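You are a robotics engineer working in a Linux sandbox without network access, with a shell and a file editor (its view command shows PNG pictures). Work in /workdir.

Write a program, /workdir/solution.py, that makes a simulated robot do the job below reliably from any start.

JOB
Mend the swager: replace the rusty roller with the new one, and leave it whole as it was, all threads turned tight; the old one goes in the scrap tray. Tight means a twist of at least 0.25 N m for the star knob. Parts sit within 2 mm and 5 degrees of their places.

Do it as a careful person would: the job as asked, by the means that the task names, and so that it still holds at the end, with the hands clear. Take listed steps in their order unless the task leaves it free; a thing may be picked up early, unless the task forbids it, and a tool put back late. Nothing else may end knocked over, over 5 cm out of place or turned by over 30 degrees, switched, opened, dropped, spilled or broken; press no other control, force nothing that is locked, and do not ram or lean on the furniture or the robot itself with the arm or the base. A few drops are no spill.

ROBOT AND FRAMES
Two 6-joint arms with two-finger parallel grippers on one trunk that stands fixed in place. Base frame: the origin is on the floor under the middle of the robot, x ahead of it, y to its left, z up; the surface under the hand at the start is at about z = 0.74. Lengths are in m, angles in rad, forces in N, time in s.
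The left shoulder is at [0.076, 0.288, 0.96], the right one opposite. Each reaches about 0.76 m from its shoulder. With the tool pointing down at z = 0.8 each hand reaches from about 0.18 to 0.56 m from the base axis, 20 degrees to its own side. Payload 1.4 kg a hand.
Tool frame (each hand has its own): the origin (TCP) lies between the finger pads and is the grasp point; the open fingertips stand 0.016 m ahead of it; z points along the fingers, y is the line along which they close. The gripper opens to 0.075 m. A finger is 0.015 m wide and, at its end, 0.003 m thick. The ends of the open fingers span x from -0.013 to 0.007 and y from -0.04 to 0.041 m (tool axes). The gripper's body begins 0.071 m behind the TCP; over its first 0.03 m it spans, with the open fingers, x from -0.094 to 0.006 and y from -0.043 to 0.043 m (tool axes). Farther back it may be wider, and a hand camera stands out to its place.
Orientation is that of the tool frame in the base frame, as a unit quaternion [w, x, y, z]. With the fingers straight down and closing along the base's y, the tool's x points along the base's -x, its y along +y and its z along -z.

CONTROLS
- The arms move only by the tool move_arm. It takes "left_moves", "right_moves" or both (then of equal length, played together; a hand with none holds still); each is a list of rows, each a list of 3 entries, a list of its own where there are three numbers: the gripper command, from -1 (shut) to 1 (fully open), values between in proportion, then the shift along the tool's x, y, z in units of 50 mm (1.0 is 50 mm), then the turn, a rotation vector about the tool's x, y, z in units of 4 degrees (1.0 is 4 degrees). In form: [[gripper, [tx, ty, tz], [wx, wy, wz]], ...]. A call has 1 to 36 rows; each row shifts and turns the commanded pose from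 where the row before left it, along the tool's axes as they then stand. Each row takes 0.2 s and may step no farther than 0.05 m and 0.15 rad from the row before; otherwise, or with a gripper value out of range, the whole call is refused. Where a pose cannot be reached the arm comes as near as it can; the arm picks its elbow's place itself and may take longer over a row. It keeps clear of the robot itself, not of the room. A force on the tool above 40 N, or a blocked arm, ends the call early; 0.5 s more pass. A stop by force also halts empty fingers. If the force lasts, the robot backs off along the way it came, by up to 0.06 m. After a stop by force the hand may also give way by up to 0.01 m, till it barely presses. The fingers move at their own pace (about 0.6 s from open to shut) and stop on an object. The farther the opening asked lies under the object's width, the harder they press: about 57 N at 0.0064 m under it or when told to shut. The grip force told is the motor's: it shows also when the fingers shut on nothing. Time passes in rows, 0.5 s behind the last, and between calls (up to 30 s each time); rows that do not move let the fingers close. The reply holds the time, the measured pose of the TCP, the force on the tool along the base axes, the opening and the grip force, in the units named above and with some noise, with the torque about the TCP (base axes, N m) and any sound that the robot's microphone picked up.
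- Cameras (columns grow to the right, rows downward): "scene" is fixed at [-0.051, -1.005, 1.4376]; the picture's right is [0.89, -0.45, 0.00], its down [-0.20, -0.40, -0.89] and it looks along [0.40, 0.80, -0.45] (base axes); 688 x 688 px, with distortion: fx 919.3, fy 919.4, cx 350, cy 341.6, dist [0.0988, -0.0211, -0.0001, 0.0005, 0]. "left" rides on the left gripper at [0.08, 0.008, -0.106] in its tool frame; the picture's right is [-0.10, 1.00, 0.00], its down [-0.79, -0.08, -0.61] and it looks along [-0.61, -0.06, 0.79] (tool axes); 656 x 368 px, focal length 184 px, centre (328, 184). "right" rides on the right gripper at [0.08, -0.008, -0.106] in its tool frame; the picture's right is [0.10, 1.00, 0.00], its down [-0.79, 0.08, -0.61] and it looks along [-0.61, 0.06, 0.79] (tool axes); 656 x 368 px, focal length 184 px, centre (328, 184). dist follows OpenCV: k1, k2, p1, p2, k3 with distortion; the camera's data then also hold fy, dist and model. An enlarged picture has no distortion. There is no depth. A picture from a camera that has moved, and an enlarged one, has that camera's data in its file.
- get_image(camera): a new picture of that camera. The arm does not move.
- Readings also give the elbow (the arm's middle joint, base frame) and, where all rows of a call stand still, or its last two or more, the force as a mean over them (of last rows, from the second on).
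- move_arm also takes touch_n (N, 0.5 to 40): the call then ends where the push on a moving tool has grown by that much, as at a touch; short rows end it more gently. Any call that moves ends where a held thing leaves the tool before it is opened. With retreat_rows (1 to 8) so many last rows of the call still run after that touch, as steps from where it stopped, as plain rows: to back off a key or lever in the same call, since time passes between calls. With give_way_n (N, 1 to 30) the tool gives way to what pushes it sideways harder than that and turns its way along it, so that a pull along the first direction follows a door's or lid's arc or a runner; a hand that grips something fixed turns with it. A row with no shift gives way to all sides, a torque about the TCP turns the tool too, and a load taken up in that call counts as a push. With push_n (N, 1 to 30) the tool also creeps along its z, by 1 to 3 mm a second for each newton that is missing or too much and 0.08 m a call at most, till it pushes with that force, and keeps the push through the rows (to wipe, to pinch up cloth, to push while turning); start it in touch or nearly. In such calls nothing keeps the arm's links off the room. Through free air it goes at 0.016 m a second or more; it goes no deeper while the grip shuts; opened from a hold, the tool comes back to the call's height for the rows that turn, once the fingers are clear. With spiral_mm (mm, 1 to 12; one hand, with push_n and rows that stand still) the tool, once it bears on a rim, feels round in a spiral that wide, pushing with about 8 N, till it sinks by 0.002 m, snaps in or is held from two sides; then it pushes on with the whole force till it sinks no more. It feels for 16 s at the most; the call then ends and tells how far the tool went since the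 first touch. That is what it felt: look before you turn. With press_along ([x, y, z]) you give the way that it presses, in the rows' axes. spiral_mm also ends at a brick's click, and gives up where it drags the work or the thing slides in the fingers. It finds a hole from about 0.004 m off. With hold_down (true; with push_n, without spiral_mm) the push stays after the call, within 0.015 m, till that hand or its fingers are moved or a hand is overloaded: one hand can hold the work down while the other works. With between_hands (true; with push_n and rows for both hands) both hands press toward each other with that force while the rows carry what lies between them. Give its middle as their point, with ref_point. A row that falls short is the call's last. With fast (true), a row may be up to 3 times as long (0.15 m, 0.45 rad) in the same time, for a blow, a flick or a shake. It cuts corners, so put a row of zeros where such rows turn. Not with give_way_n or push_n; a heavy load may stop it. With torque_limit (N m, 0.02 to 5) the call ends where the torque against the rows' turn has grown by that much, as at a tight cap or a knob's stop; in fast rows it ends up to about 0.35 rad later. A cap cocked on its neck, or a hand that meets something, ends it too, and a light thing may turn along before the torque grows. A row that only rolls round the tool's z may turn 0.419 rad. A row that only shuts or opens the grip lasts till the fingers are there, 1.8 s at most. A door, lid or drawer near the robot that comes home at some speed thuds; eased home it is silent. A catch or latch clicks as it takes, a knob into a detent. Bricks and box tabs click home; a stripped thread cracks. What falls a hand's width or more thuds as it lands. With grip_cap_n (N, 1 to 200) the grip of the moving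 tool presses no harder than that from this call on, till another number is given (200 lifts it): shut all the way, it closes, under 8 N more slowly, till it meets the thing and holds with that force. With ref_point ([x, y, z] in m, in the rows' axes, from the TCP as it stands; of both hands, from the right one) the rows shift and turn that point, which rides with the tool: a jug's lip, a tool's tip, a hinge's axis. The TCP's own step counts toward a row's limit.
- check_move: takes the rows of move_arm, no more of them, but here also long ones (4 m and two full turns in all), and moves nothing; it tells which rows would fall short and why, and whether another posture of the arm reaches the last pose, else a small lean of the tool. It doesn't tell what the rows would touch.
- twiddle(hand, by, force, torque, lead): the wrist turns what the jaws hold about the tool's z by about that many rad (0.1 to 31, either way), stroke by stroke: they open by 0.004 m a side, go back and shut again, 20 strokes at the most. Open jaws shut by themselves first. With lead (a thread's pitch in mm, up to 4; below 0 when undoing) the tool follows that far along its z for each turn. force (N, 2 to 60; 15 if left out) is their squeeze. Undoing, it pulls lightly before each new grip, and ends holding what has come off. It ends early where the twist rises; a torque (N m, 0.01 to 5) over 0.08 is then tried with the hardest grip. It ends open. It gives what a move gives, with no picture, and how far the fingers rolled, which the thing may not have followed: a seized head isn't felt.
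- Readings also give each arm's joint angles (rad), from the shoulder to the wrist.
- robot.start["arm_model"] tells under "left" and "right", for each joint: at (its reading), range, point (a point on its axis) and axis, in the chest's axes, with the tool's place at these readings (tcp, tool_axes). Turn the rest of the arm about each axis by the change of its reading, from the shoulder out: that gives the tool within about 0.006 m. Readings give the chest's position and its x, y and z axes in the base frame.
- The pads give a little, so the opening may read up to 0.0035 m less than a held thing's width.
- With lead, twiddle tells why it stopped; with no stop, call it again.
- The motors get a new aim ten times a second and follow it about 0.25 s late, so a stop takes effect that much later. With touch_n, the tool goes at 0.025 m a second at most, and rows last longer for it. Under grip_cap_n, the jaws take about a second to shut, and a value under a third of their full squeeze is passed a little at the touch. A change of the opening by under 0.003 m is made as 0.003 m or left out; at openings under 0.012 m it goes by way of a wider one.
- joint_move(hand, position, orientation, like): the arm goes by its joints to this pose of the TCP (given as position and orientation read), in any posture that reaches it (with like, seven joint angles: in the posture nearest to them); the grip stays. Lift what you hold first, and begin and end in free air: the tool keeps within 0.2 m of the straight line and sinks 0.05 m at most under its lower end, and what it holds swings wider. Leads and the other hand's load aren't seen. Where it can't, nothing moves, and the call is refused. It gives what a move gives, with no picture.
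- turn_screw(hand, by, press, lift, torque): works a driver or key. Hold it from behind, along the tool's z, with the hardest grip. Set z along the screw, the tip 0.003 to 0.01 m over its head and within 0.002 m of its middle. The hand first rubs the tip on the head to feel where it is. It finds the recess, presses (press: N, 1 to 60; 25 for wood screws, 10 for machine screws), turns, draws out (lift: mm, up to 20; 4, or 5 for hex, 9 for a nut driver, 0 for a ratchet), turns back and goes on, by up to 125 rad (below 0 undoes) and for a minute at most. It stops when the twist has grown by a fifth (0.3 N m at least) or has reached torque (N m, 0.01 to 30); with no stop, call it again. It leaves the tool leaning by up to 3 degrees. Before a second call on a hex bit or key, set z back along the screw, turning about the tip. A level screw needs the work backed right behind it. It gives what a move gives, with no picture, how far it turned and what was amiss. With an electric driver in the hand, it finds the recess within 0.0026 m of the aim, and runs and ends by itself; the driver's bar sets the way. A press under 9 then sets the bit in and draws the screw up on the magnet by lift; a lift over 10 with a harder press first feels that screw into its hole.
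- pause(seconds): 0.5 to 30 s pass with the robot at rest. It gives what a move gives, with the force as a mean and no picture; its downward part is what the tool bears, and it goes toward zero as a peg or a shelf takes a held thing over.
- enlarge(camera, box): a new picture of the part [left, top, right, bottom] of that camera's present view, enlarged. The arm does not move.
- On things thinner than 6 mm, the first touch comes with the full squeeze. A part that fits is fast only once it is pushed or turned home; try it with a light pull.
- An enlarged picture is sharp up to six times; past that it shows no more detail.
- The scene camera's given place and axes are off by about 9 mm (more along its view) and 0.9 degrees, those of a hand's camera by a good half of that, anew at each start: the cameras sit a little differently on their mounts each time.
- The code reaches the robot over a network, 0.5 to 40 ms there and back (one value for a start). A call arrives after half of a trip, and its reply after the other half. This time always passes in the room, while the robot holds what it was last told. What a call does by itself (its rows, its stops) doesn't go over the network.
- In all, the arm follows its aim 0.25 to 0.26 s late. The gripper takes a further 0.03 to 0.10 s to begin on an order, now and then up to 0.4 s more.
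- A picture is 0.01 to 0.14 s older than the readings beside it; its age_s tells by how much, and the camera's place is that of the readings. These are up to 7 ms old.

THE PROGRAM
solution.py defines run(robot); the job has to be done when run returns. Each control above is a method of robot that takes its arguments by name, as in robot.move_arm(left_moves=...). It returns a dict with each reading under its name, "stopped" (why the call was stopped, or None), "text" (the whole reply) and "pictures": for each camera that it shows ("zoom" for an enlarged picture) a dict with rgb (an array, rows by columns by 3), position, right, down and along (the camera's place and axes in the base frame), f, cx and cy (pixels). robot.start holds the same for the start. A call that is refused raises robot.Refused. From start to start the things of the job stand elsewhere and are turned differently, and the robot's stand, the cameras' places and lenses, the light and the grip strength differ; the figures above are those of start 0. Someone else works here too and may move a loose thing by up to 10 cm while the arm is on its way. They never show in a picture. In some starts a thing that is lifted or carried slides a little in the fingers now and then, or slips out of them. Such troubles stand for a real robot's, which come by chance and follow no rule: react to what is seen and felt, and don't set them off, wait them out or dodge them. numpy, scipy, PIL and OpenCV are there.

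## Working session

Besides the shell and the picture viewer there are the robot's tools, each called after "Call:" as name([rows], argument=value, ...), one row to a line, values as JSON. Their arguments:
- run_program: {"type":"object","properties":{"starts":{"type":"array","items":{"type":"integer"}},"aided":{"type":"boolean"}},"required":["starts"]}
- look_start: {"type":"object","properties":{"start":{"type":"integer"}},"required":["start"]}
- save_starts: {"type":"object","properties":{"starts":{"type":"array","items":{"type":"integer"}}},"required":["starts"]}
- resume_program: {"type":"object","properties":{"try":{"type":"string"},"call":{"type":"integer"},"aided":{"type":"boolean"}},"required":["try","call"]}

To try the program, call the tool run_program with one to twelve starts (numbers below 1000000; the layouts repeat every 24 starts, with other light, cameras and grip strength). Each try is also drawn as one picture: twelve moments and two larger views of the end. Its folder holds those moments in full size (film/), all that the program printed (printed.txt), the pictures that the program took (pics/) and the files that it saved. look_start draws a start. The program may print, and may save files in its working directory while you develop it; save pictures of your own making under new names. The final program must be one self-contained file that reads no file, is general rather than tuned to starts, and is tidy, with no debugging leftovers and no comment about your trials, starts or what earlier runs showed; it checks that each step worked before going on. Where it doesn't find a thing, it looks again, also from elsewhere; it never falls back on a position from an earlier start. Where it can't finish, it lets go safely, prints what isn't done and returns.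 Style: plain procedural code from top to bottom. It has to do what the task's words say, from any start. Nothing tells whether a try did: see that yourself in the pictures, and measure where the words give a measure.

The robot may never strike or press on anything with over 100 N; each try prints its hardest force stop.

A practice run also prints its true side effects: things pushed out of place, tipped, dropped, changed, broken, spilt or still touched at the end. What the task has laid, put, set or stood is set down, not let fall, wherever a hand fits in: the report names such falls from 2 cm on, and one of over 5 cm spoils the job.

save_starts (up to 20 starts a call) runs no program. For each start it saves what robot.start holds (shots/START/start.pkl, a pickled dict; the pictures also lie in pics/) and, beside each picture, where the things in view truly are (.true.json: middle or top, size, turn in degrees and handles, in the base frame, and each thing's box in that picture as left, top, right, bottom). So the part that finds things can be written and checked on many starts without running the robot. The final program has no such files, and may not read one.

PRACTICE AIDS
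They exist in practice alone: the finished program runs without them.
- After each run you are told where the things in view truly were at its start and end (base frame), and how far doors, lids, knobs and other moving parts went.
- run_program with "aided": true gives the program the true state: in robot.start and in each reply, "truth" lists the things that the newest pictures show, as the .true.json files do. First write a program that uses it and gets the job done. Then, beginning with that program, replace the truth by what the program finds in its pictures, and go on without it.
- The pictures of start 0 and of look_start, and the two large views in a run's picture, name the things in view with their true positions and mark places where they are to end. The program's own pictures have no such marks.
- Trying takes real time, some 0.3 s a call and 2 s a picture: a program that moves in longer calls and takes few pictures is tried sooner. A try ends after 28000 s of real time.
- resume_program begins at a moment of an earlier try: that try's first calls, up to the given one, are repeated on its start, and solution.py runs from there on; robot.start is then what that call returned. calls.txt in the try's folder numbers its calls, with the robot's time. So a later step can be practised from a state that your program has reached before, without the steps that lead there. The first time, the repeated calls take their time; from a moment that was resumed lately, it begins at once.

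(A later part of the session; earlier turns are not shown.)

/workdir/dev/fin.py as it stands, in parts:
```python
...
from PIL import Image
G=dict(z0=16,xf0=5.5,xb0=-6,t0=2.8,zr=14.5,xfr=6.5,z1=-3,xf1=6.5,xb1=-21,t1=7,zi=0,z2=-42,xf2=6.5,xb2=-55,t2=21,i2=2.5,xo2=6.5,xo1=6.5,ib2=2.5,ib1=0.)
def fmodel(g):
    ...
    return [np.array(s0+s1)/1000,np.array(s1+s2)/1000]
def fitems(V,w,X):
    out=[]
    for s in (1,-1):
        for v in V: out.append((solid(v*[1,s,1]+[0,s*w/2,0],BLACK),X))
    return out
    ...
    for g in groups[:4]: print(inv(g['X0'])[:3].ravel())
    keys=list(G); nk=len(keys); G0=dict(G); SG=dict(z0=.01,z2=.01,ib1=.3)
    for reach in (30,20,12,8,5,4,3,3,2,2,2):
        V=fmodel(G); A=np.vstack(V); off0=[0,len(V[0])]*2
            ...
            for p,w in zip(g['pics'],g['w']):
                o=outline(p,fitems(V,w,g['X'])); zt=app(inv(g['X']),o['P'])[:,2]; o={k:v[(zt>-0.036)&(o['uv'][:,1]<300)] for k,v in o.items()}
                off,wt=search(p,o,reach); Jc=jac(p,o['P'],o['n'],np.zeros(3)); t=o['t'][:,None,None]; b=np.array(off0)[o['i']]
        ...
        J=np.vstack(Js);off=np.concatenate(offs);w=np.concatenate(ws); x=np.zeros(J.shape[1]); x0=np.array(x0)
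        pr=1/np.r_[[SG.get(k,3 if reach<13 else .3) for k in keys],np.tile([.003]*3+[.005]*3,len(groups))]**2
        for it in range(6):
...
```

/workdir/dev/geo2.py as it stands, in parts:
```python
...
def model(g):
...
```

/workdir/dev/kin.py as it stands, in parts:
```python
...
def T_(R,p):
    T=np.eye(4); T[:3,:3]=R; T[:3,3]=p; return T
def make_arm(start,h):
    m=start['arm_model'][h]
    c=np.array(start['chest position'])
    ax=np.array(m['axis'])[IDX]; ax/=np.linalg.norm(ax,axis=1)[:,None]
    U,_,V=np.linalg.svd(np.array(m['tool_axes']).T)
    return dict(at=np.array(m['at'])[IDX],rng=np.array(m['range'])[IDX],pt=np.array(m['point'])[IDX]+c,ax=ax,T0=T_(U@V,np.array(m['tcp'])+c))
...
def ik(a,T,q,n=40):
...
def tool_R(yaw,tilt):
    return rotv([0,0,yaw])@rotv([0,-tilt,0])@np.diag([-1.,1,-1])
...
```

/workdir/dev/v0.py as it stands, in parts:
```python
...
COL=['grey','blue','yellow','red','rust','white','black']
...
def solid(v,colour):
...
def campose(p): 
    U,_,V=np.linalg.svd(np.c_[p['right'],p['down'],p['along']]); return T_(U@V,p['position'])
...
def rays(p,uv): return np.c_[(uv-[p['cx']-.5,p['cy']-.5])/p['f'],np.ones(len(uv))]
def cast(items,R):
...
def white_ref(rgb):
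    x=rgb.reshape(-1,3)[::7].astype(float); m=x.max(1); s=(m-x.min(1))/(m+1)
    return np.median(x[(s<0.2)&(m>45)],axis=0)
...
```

View /tmp/a.png

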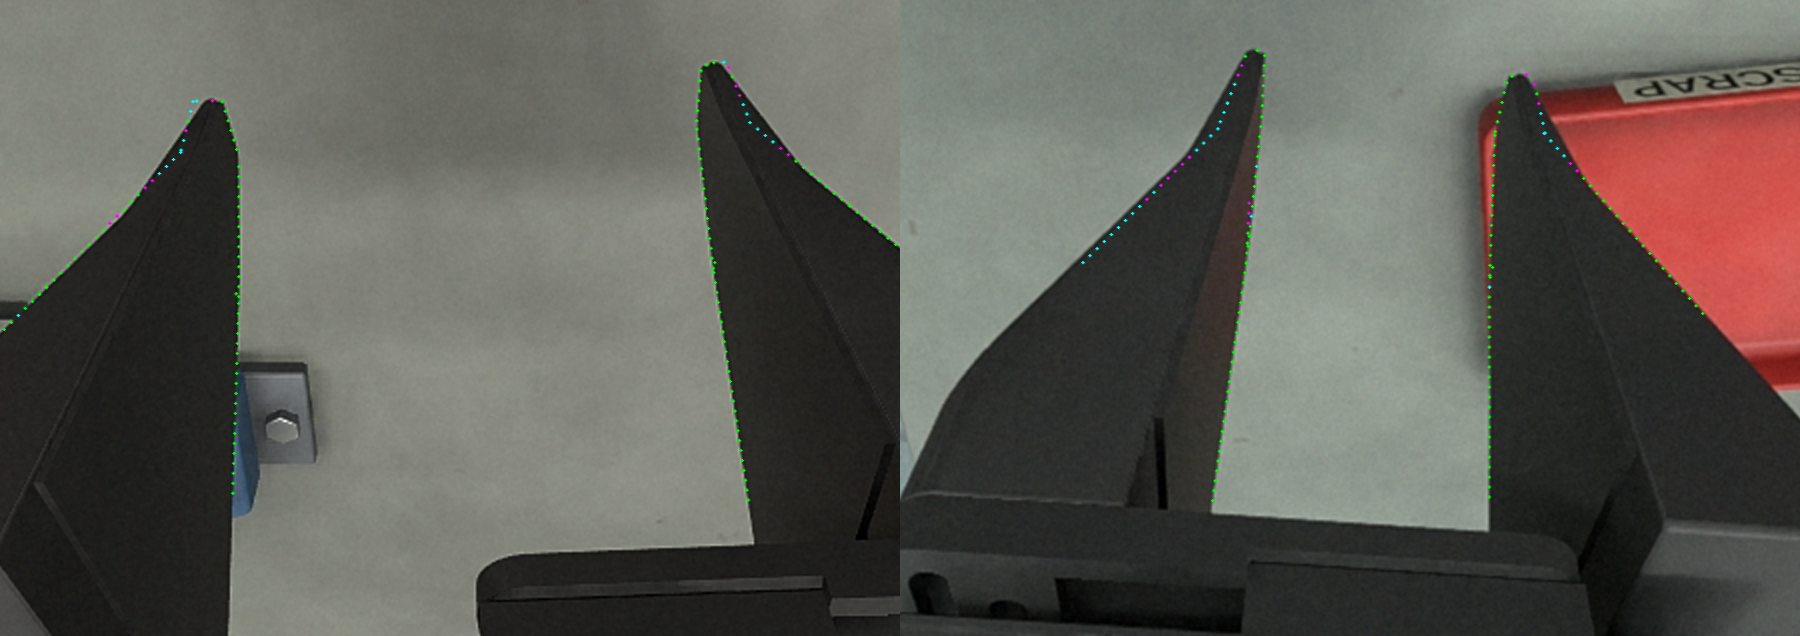

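```bash
cd /workdir/dev; python - <<'E'
s=open('fin.py').read()
a=s.index('G=dict(z0'); b=s.index('def fitems')
s=s[:a]+'''G=dict(z0=16,xf0=5.0,xb0=-6,t0=2.5,zr=14.5,xf=6.5,z1=-5,zb1=-1,xb1=-21.5,t1=6.5,z2=-42,xb2=-58,t2=18.5,i2=2.6,dx2=0.,dt=0.)
def fmodel(g):
    s0=[(g['xf0'],0,g['z0']),(g['xb0'],0,g['z0']),(g['xf0'],g['t0'],g['z0']),(g['xb0'],g['t0'],g['z0']),(g['xf'],0,g['zr']),(g['xf'],g['t0']+g['dt'],g['zr'])]
    s1=[(g['xf'],0,g['z1']),(g['xb1'],0,g['zb1']),(g['xf'],g['t1'],g['z1']),(g['xb1'],5,g['zb1'])]
    s2=[(g['xf'],g['i2'],g['z2']),(g['xb2'],g['i2'],g['z2']),(g['xf']+g['dx2'],g['t2'],g['z2']),(g['xb2'],12,g['z2'])]
    return [np.array(s0+s1)/1000,np.array(s1+s2)/1000]
'''+s[b:]
s=s.replace("SG=dict(z0=.01,z2=.01,ib1=.3)","SG=dict(z0=.01,z2=.01,zr=.5,dx2=.3,dt=.3)").replace('zt>-0.036','zt>-0.030').replace('[.003]*3+[.005]*3','[.004]*3+[.005]*3').replace('(30,20,12,8,5,4,3,3,2,2,2)','(40,30,20,12,8,6,6,5,4,3,3,2,2,2)')
open('fin.py','w').write(s)
E
python fin.py | tail -20
```

```text
2 0.785 0.186
2 0.786 0.191
2 0.786 0.189
z0=16.00(0.01), xf0=3.48(0.85), xb0=-6.65(0.84), t0=1.78(0.11), zr=12.79(0.16), xf=6.32(0.81), z1=-13.40(0.19), zb1=3.95(0.21), xb1=-18.01(0.82), t1=6.31(0.05), z2=-42.00(0.01), xb2=-58.46(0.97), t2=17.80(0.15), i2=2.48(0.11), dx2=0.35(0.19), dt=0.00(0.11)
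[[  1.95  -0.94  -4.19  -0.06   0.08  -0.26]
 [  0.97   3.64  -0.81   0.23  -0.1    0.2 ]
 [  1.65  -0.83  -0.43   0.34   0.05  -0.5 ]
 [ -2.09  -2.51  -2.48   0.78   0.08   0.24]
 [ -0.47  -0.     3.57  -0.16   0.22  -0.37]
 [  6.85  -1.31   2.13   0.43   0.03   0.1 ]
 [ -3.54   2.51  -1.24  -0.43  -0.09  -0.11]
 [  1.13   0.29  -5.1    0.09  -0.08   0.23]
 [ -0.05  -0.36  -0.57  -0.33  -0.05  -0.38]
 [  6.47   3.56   1.38   0.69   0.26  -0.15]
 [  4.65  -5.51  -5.57  -0.25  -0.2    0.52]
 [ -3.96   4.38   4.44   0.27  -0.13  -0.47]
 [ -3.66  -0.31  -0.08   0.33   0.32  -0.36]
 [  3.55   8.11  -3.77   0.     0.12  -0.05]
 [ -1.06   4.43   5.27  -0.37   0.07  -0.3 ]
 [-13.74  -0.37   6.09   0.04  -0.19   0.47]] [-0.084  0.923 -0.084  0.101  0.024 -0.075] [4.794 3.197 3.547 0.353 0.15  0.321]
```

View /tmp/a.png

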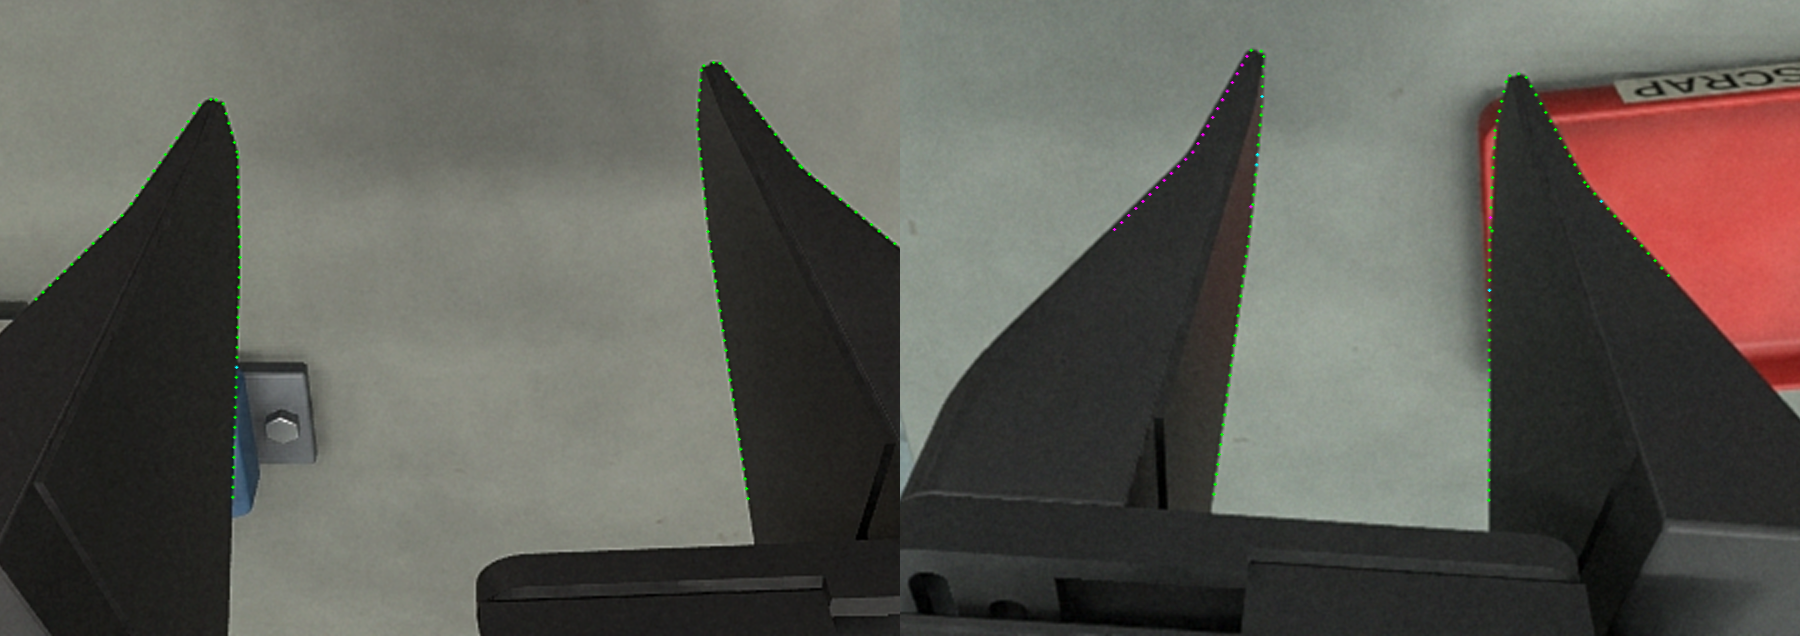

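```bash
cd /workdir/dev; cat > st.py <<'E'
from v0 import *
def ray(s,u,v):
    p=pickle.load(open(f'../shots/{s}/start.pkl','rb'))['pictures']['scene']
    x=cv2.undistortPoints(np.array([[[u,v]]],float),np.array([[p['f'],0,p['cx']],[0,p['fy'],p['cy']],[0,0,1]]),p['dist'])[0,0]
    d=campose(p)[:3,:3]@np.r_[x,1]; return p['position'],d/np.linalg.norm(d)
def tri(obs):
    A=0;b=0
    for s,u,v,m in obs:
        o,d=ray(s,u,v); o=o*[1,m,1]; d=d*[1,m,1]; M=np.eye(3)-np.outer(d,d); A=A+M; b=b+M@o
    return np.linalg.solve(A,b)
print(tri([(0,280,612,-1),(6,424,612,1),(7,389,561,1),(4,334,544,-1),(8,236,547,-1),(10,333,582,1),(3,412,673,1)]))
print(tri([(0,281,665,-1),(6,424,675,1),(7,390,626,1),(4,334,605,-1),(8,236,603,-1),(10,335,645,1)]))
for s,u,v in [(0,335,687),(0,175,430),(2,505,687),(2,632,348),(2,300,290),(8,236,630)]:
    o,d=ray(s,u,v); print(s,o+d*(0.74-o[2])/d[2])
st=pickle.load(open('../shots/0/start.pkl','rb')); a=make_arm(st,'left'); q0=a['at']
for tgt in ([.48,0,.862],[.48,0,.91],[.43,0,.862],[.48,-.022,.87],[.48,.1,.87]):
    print(tgt)
    az=np.arctan2(tgt[1]-.3,tgt[0]-.06)
    for tilt in (0,10,15,20,25,30):
        out=[]
        for y in range(-120,121,20):
            T=T_(tool_R(az+np.radians(y),np.radians(tilt)),tgt); T[:3,3]-=T[:3,:3]@[0,0,.016]
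            q,e=ik(a,T,[.6,.6,1.2,1,1.57,np.radians(y)]); out.append('   --   ' if e>1e-4 else f'{q[2]:.2f}/{q[3]:.1f}')
        print(' ',tilt,' '.join(out))
E
python st.py
```

```text
[0.167 0.423 0.851]
[0.16  0.437 0.805]
0 [ 0.228 -0.419  0.74 ]
0 [0.226 0.096 0.74 ]
2 [0.222 0.291 0.74 ]
2 [ 0.235 -0.496  0.74 ]
2 [ 0.911 -0.492  0.74 ]
8 [ 0.162 -0.415  0.74 ]
[0.48, 0, 0.862]
  0 0.72/1.4    --       --       --       --       --       --       --       --       --       --       --    0.72/1.4
  10    --       --       --       --       --       --       --       --       --       --       --       --       --   
  15    --       --       --    0.53/1.4 0.66/1.2 0.73/1.2 0.76/1.1 0.73/1.2 0.66/1.2 0.53/1.4    --       --       --   
  20    --       --       --    0.74/1.2 0.91/1.1 1.00/1.0 1.03/0.9 1.00/1.0 0.91/1.1 0.74/1.2    --       --       --   
  25    --       --    0.46/1.5 0.88/1.1 1.08/0.9 1.19/0.8 1.23/0.7 1.19/0.8 1.08/0.9 0.88/1.1 0.46/1.5    --       --   
  30    --       --    0.52/1.5 0.99/1.0 1.23/0.8 1.36/0.6 1.40/0.6 1.36/0.6 1.23/0.8 0.99/1.0 0.52/1.5    --       --   
[0.48, 0, 0.91]
  0    --       --       --       --       --       --       --       --       --       --       --       --       --   
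  10    --       --       --       --       --       --       --       --       --       --       --       --       --   
  15    --       --       --       --       --       --       --       --       --       --       --       --       --   
  20    --       --       --       --    0.65/1.3 0.78/1.2 0.82/1.1 0.78/1.2 0.65/1.3    --       --       --       --   
  25    --       --       --    0.61/1.4 0.89/1.1 1.03/1.0 1.07/0.9 1.03/1.0 0.89/1.1 0.61/1.4    --       --       --   
  30    --       --       --    0.78/1.2 1.07/0.9 1.22/0.8 1.26/0.7 1.22/0.8 1.07/0.9 0.78/1.2    --       --       --   
[0.43, 0, 0.862]
  0 1.15/1.2 1.02/1.3 0.85/1.3 0.65/1.4    --       --       --       --       --    0.65/1.4 0.85/1.3 1.02/1.3 1.15/1.2
  10    --    0.94/1.3 0.95/1.3 0.95/1.2 0.96/1.2 0.96/1.1 0.96/1.1 0.96/1.1 0.96/1.2 0.95/1.2 0.95/1.3 0.94/1.3    --   
  15    --    0.89/1.4 0.98/1.3 1.06/1.1 1.12/1.0 1.16/1.0 1.17/0.9 1.16/1.0 1.12/1.0 1.06/1.1 0.98/1.3 0.89/1.4    --   
  20    --    0.83/1.4 1.01/1.2 1.16/1.0 1.26/0.9 1.32/0.8 1.34/0.8 1.32/0.8 1.26/0.9 1.16/1.0 1.01/1.2 0.83/1.4    --   
  25    --    0.76/1.5 1.04/1.2 1.24/1.0 1.39/0.8 1.47/0.7 1.50/0.6 1.47/0.7 1.39/0.8 1.24/1.0 1.04/1.2 0.76/1.5    --   
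  30    --       --    1.06/1.2 1.32/0.9 1.50/0.7 1.61/0.5 1.64/0.5 1.61/0.5 1.50/0.7 1.32/0.9 1.06/1.2    --       --   
[0.48, -0.022, 0.87]
  0    --       --       --       --       --       --       --       --       --       --       --       --       --   
  10    --       --       --       --       --       --       --       --       --       --       --       --       --   
  15    --       --       --       --       --    0.34/1.4 0.42/1.3 0.34/1.4    --       --       --       --       --   
  20    --       --       --    0.36/1.4 0.70/1.2 0.82/1.0 0.86/1.0 0.82/1.0 0.70/1.2 0.36/1.4    --       --       --   
  25    --       --       --    0.66/1.2 0.93/1.0 1.06/0.9 1.10/0.8 1.06/0.9 0.93/1.0 0.66/1.2    --       --       --   
  30    --       --       --    0.82/1.1 1.10/0.8 1.25/0.7 1.29/0.6 1.25/0.7 1.10/0.8 0.82/1.1    --       --       --   
[0.48, 0.1, 0.87]
  0 1.21/1.2 1.09/1.3 0.95/1.3 0.78/1.4 0.60/1.5    --       --       --    0.60/1.5 0.78/1.4 0.95/1.3 1.09/1.3 1.21/1.2
  10    --    1.02/1.3 1.03/1.3 1.03/1.2 1.04/1.2 1.04/1.1 1.04/1.1 1.04/1.1 1.04/1.2 1.03/1.2 1.03/1.3 1.02/1.3    --   
  15    --    0.98/1.4 1.06/1.2 1.13/1.1 1.19/1.0 1.22/1.0 1.23/0.9 1.22/1.0 1.19/1.0 1.13/1.1 1.06/1.2 0.98/1.4    --   
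  20    --    0.93/1.4 1.09/1.2 1.22/1.0 1.32/0.9 1.38/0.8 1.40/0.8 1.38/0.8 1.32/0.9 1.22/1.0 1.09/1.2 0.93/1.4    --   
  25    --    0.87/1.5 1.11/1.2 1.30/1.0 1.44/0.8 1.52/0.7 1.55/0.6 1.52/0.7 1.44/0.8 1.30/1.0 1.11/1.2 0.87/1.5    --   
  30    --       --    1.13/1.2 1.37/0.9 1.55/0.7 1.65/0.5 1.69/0.5 1.65/0.5 1.55/0.7 1.37/0.9 1.13/1.2    --       --   
```

```bash
cd /workdir/dev; cat > cs.py <<'E'
from geo2 import *
G,Ts=pickle.load(open('/tmp/geo.pkl','rb'))
Ls=[l for run in ('005_start11','005_start5') for l in pickle.load(open(f'../runs/{run}/log.pkl','rb'))['log'] if l['tag']!='finger']
M=model(G); sol=[solid(v,c) for n,v,c in M]; names=[n+COL[c] for n,v,c in M]+['table']
st={}
for l,T in zip(Ls,Ts):
    if l['cam']=='scene': continue
    p=l['zoom']; H,W=p['rgb'].shape[:2]; ref=white_ref(p['rgb'])
    u,v=np.meshgrid(np.arange(0,W,2),np.arange(0,H,2)); _,w=cast([(s,T) for s in sol],rays(p,np.c_[u.ravel(),v.ravel()].astype(float))); w=w.reshape(u.shape)
    x=(cv2.GaussianBlur(p['rgb'].astype(np.float32),(0,0),.8)/ref+.04)[::2,::2]
    d=campose(l['full']); 
    box=l['full']; k=box['f']/p['f']; sub=box['rgb'][int(box['cy']-p['cy']*k):int(box['cy']+(H-p['cy'])*k),max(0,int(box['cx']-p['cx']*k)):int(box['cx']+(W-p['cx'])*k)]
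    print(ref, (p['rgb'].mean()/sub.mean()).round(2) if sub.size else None,end=' | ')
    for i in np.unique(w):
        m=cv2.erode((w==i).astype(np.uint8),np.ones((3,3)))>0; m[150:]=0
        st.setdefault(names[i],[]).append(x[m])
print()
for n,v in st.items():
    x=np.vstack(v)
    if len(x)<50: continue
    q=[3,20,50,80,97]
    print(f'{n:13s}',len(x),'rg',np.percentile(np.log(x[:,0]/x[:,1]),q).round(2),'gb',np.percentile(np.log(x[:,1]/x[:,2]),q).round(2),'v',np.percentile(x.max(1),q).round(2))
E
python cs.py
```

```text
[116. 122. 113.] 0.89 | [115. 121. 113.] 0.88 | [108. 115. 107.] 0.82 | [119. 127. 118.] 0.95 | [110. 117. 109.] 0.79 | [113. 120. 111.] 0.9 | [111. 117. 109.] 0.8 | [ 99. 102.  94.] 0.91 | [94. 96. 88.] 0.78 | [88. 90. 83.] 0.79 | [86. 88. 81.] 0.87 | [93. 95. 88.] 0.84 | [87. 89. 82.] 0.87 | [95. 97. 89.] 0.84 | [ 98. 103.  99.] 0.81 | [ 97. 101.  98.] 0.89 | [90. 94. 91.] 0.78 | [ 98. 102.  99.] 0.8 | [ 97. 102.  98.] 0.84 | [105. 109. 106.] 0.91 | [ 98. 101.  98.] 0.87 | [109. 113. 109.] 0.82 | [110. 114. 110.] 0.85 | [104. 108. 104.] 0.81 | [107. 110. 106.] 0.83 | [104. 108. 104.] 0.84 | [107.  111.  106.5] 0.94 | [109. 114. 109.] 0.78 | 
table         804929 rg [-0.02 -0.01  0.    0.01  0.22] gb [-0.03 -0.01 -0.    0.01  0.13] v [0.31 0.91 1.03 1.1  1.58]
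baseblue      115727 rg [-0.43 -0.31 -0.24 -0.2  -0.13] gb [-0.35 -0.3  -0.27 -0.25 -0.2 ] v [0.28 0.53 0.73 0.92 1.07]
labelwhite    6515 rg [-0.01  0.01  0.02  0.03  0.04] gb [-0.01 -0.    0.01  0.02  0.04] v [0.43 0.68 0.87 0.97 1.23]
rollerrust    25425 rg [0.06 0.29 0.39 0.42 0.45] gb [0.02 0.12 0.22 0.26 0.3 ] v [0.24 0.37 0.59 0.81 0.92]
collarrust    14760 rg [0.04 0.51 0.59 0.74 0.88] gb [0.04 0.6  0.87 0.99 1.16] v [0.3  0.4  0.53 0.66 0.8 ]
postgrey      3034 rg [-0.04  0.    0.03  0.14  0.21] gb [-0.09 -0.07 -0.04  0.26  0.62] v [0.59 0.77 0.92 1.04 1.52]
rollerblack   27840 rg [-0.28 -0.11 -0.02  0.04  0.16] gb [-0.31 -0.18 -0.12 -0.06  0.08] v [0.07 0.16 0.27 0.36 0.45]
discwhite     123167 rg [0.02 0.05 0.05 0.06 0.07] gb [0.02 0.04 0.05 0.06 0.08] v [0.62 0.88 1.38 1.57 1.8 ]
hubwhite      6424 rg [0.04 0.06 0.07 0.08 0.09] gb [0.04 0.06 0.1  0.12 0.14] v [0.51 0.77 1.01 1.16 1.39]
spacerblack   2874 rg [0.   0.05 0.07 0.1  0.16] gb [0.02 0.05 0.08 0.12 0.2 ] v [0.15 0.22 0.26 0.34 0.44]
baryellow     120363 rg [0.21 0.23 0.24 0.26 0.28] gb [0.91 1.07 1.18 1.48 1.82] v [0.62 1.01 1.28 1.52 1.75]
khubgrey      1518 rg [0.05 0.14 0.22 0.28 0.39] gb [0.07 0.26 0.54 0.91 1.3 ] v [0.32 0.39 0.45 0.56 0.74]
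knobred       22567 rg [0.77 0.94 1.13 1.25 1.35] gb [-0.03  0.02  0.08  0.18  0.58] v [0.65 0.81 0.91 1.06 1.21]
```

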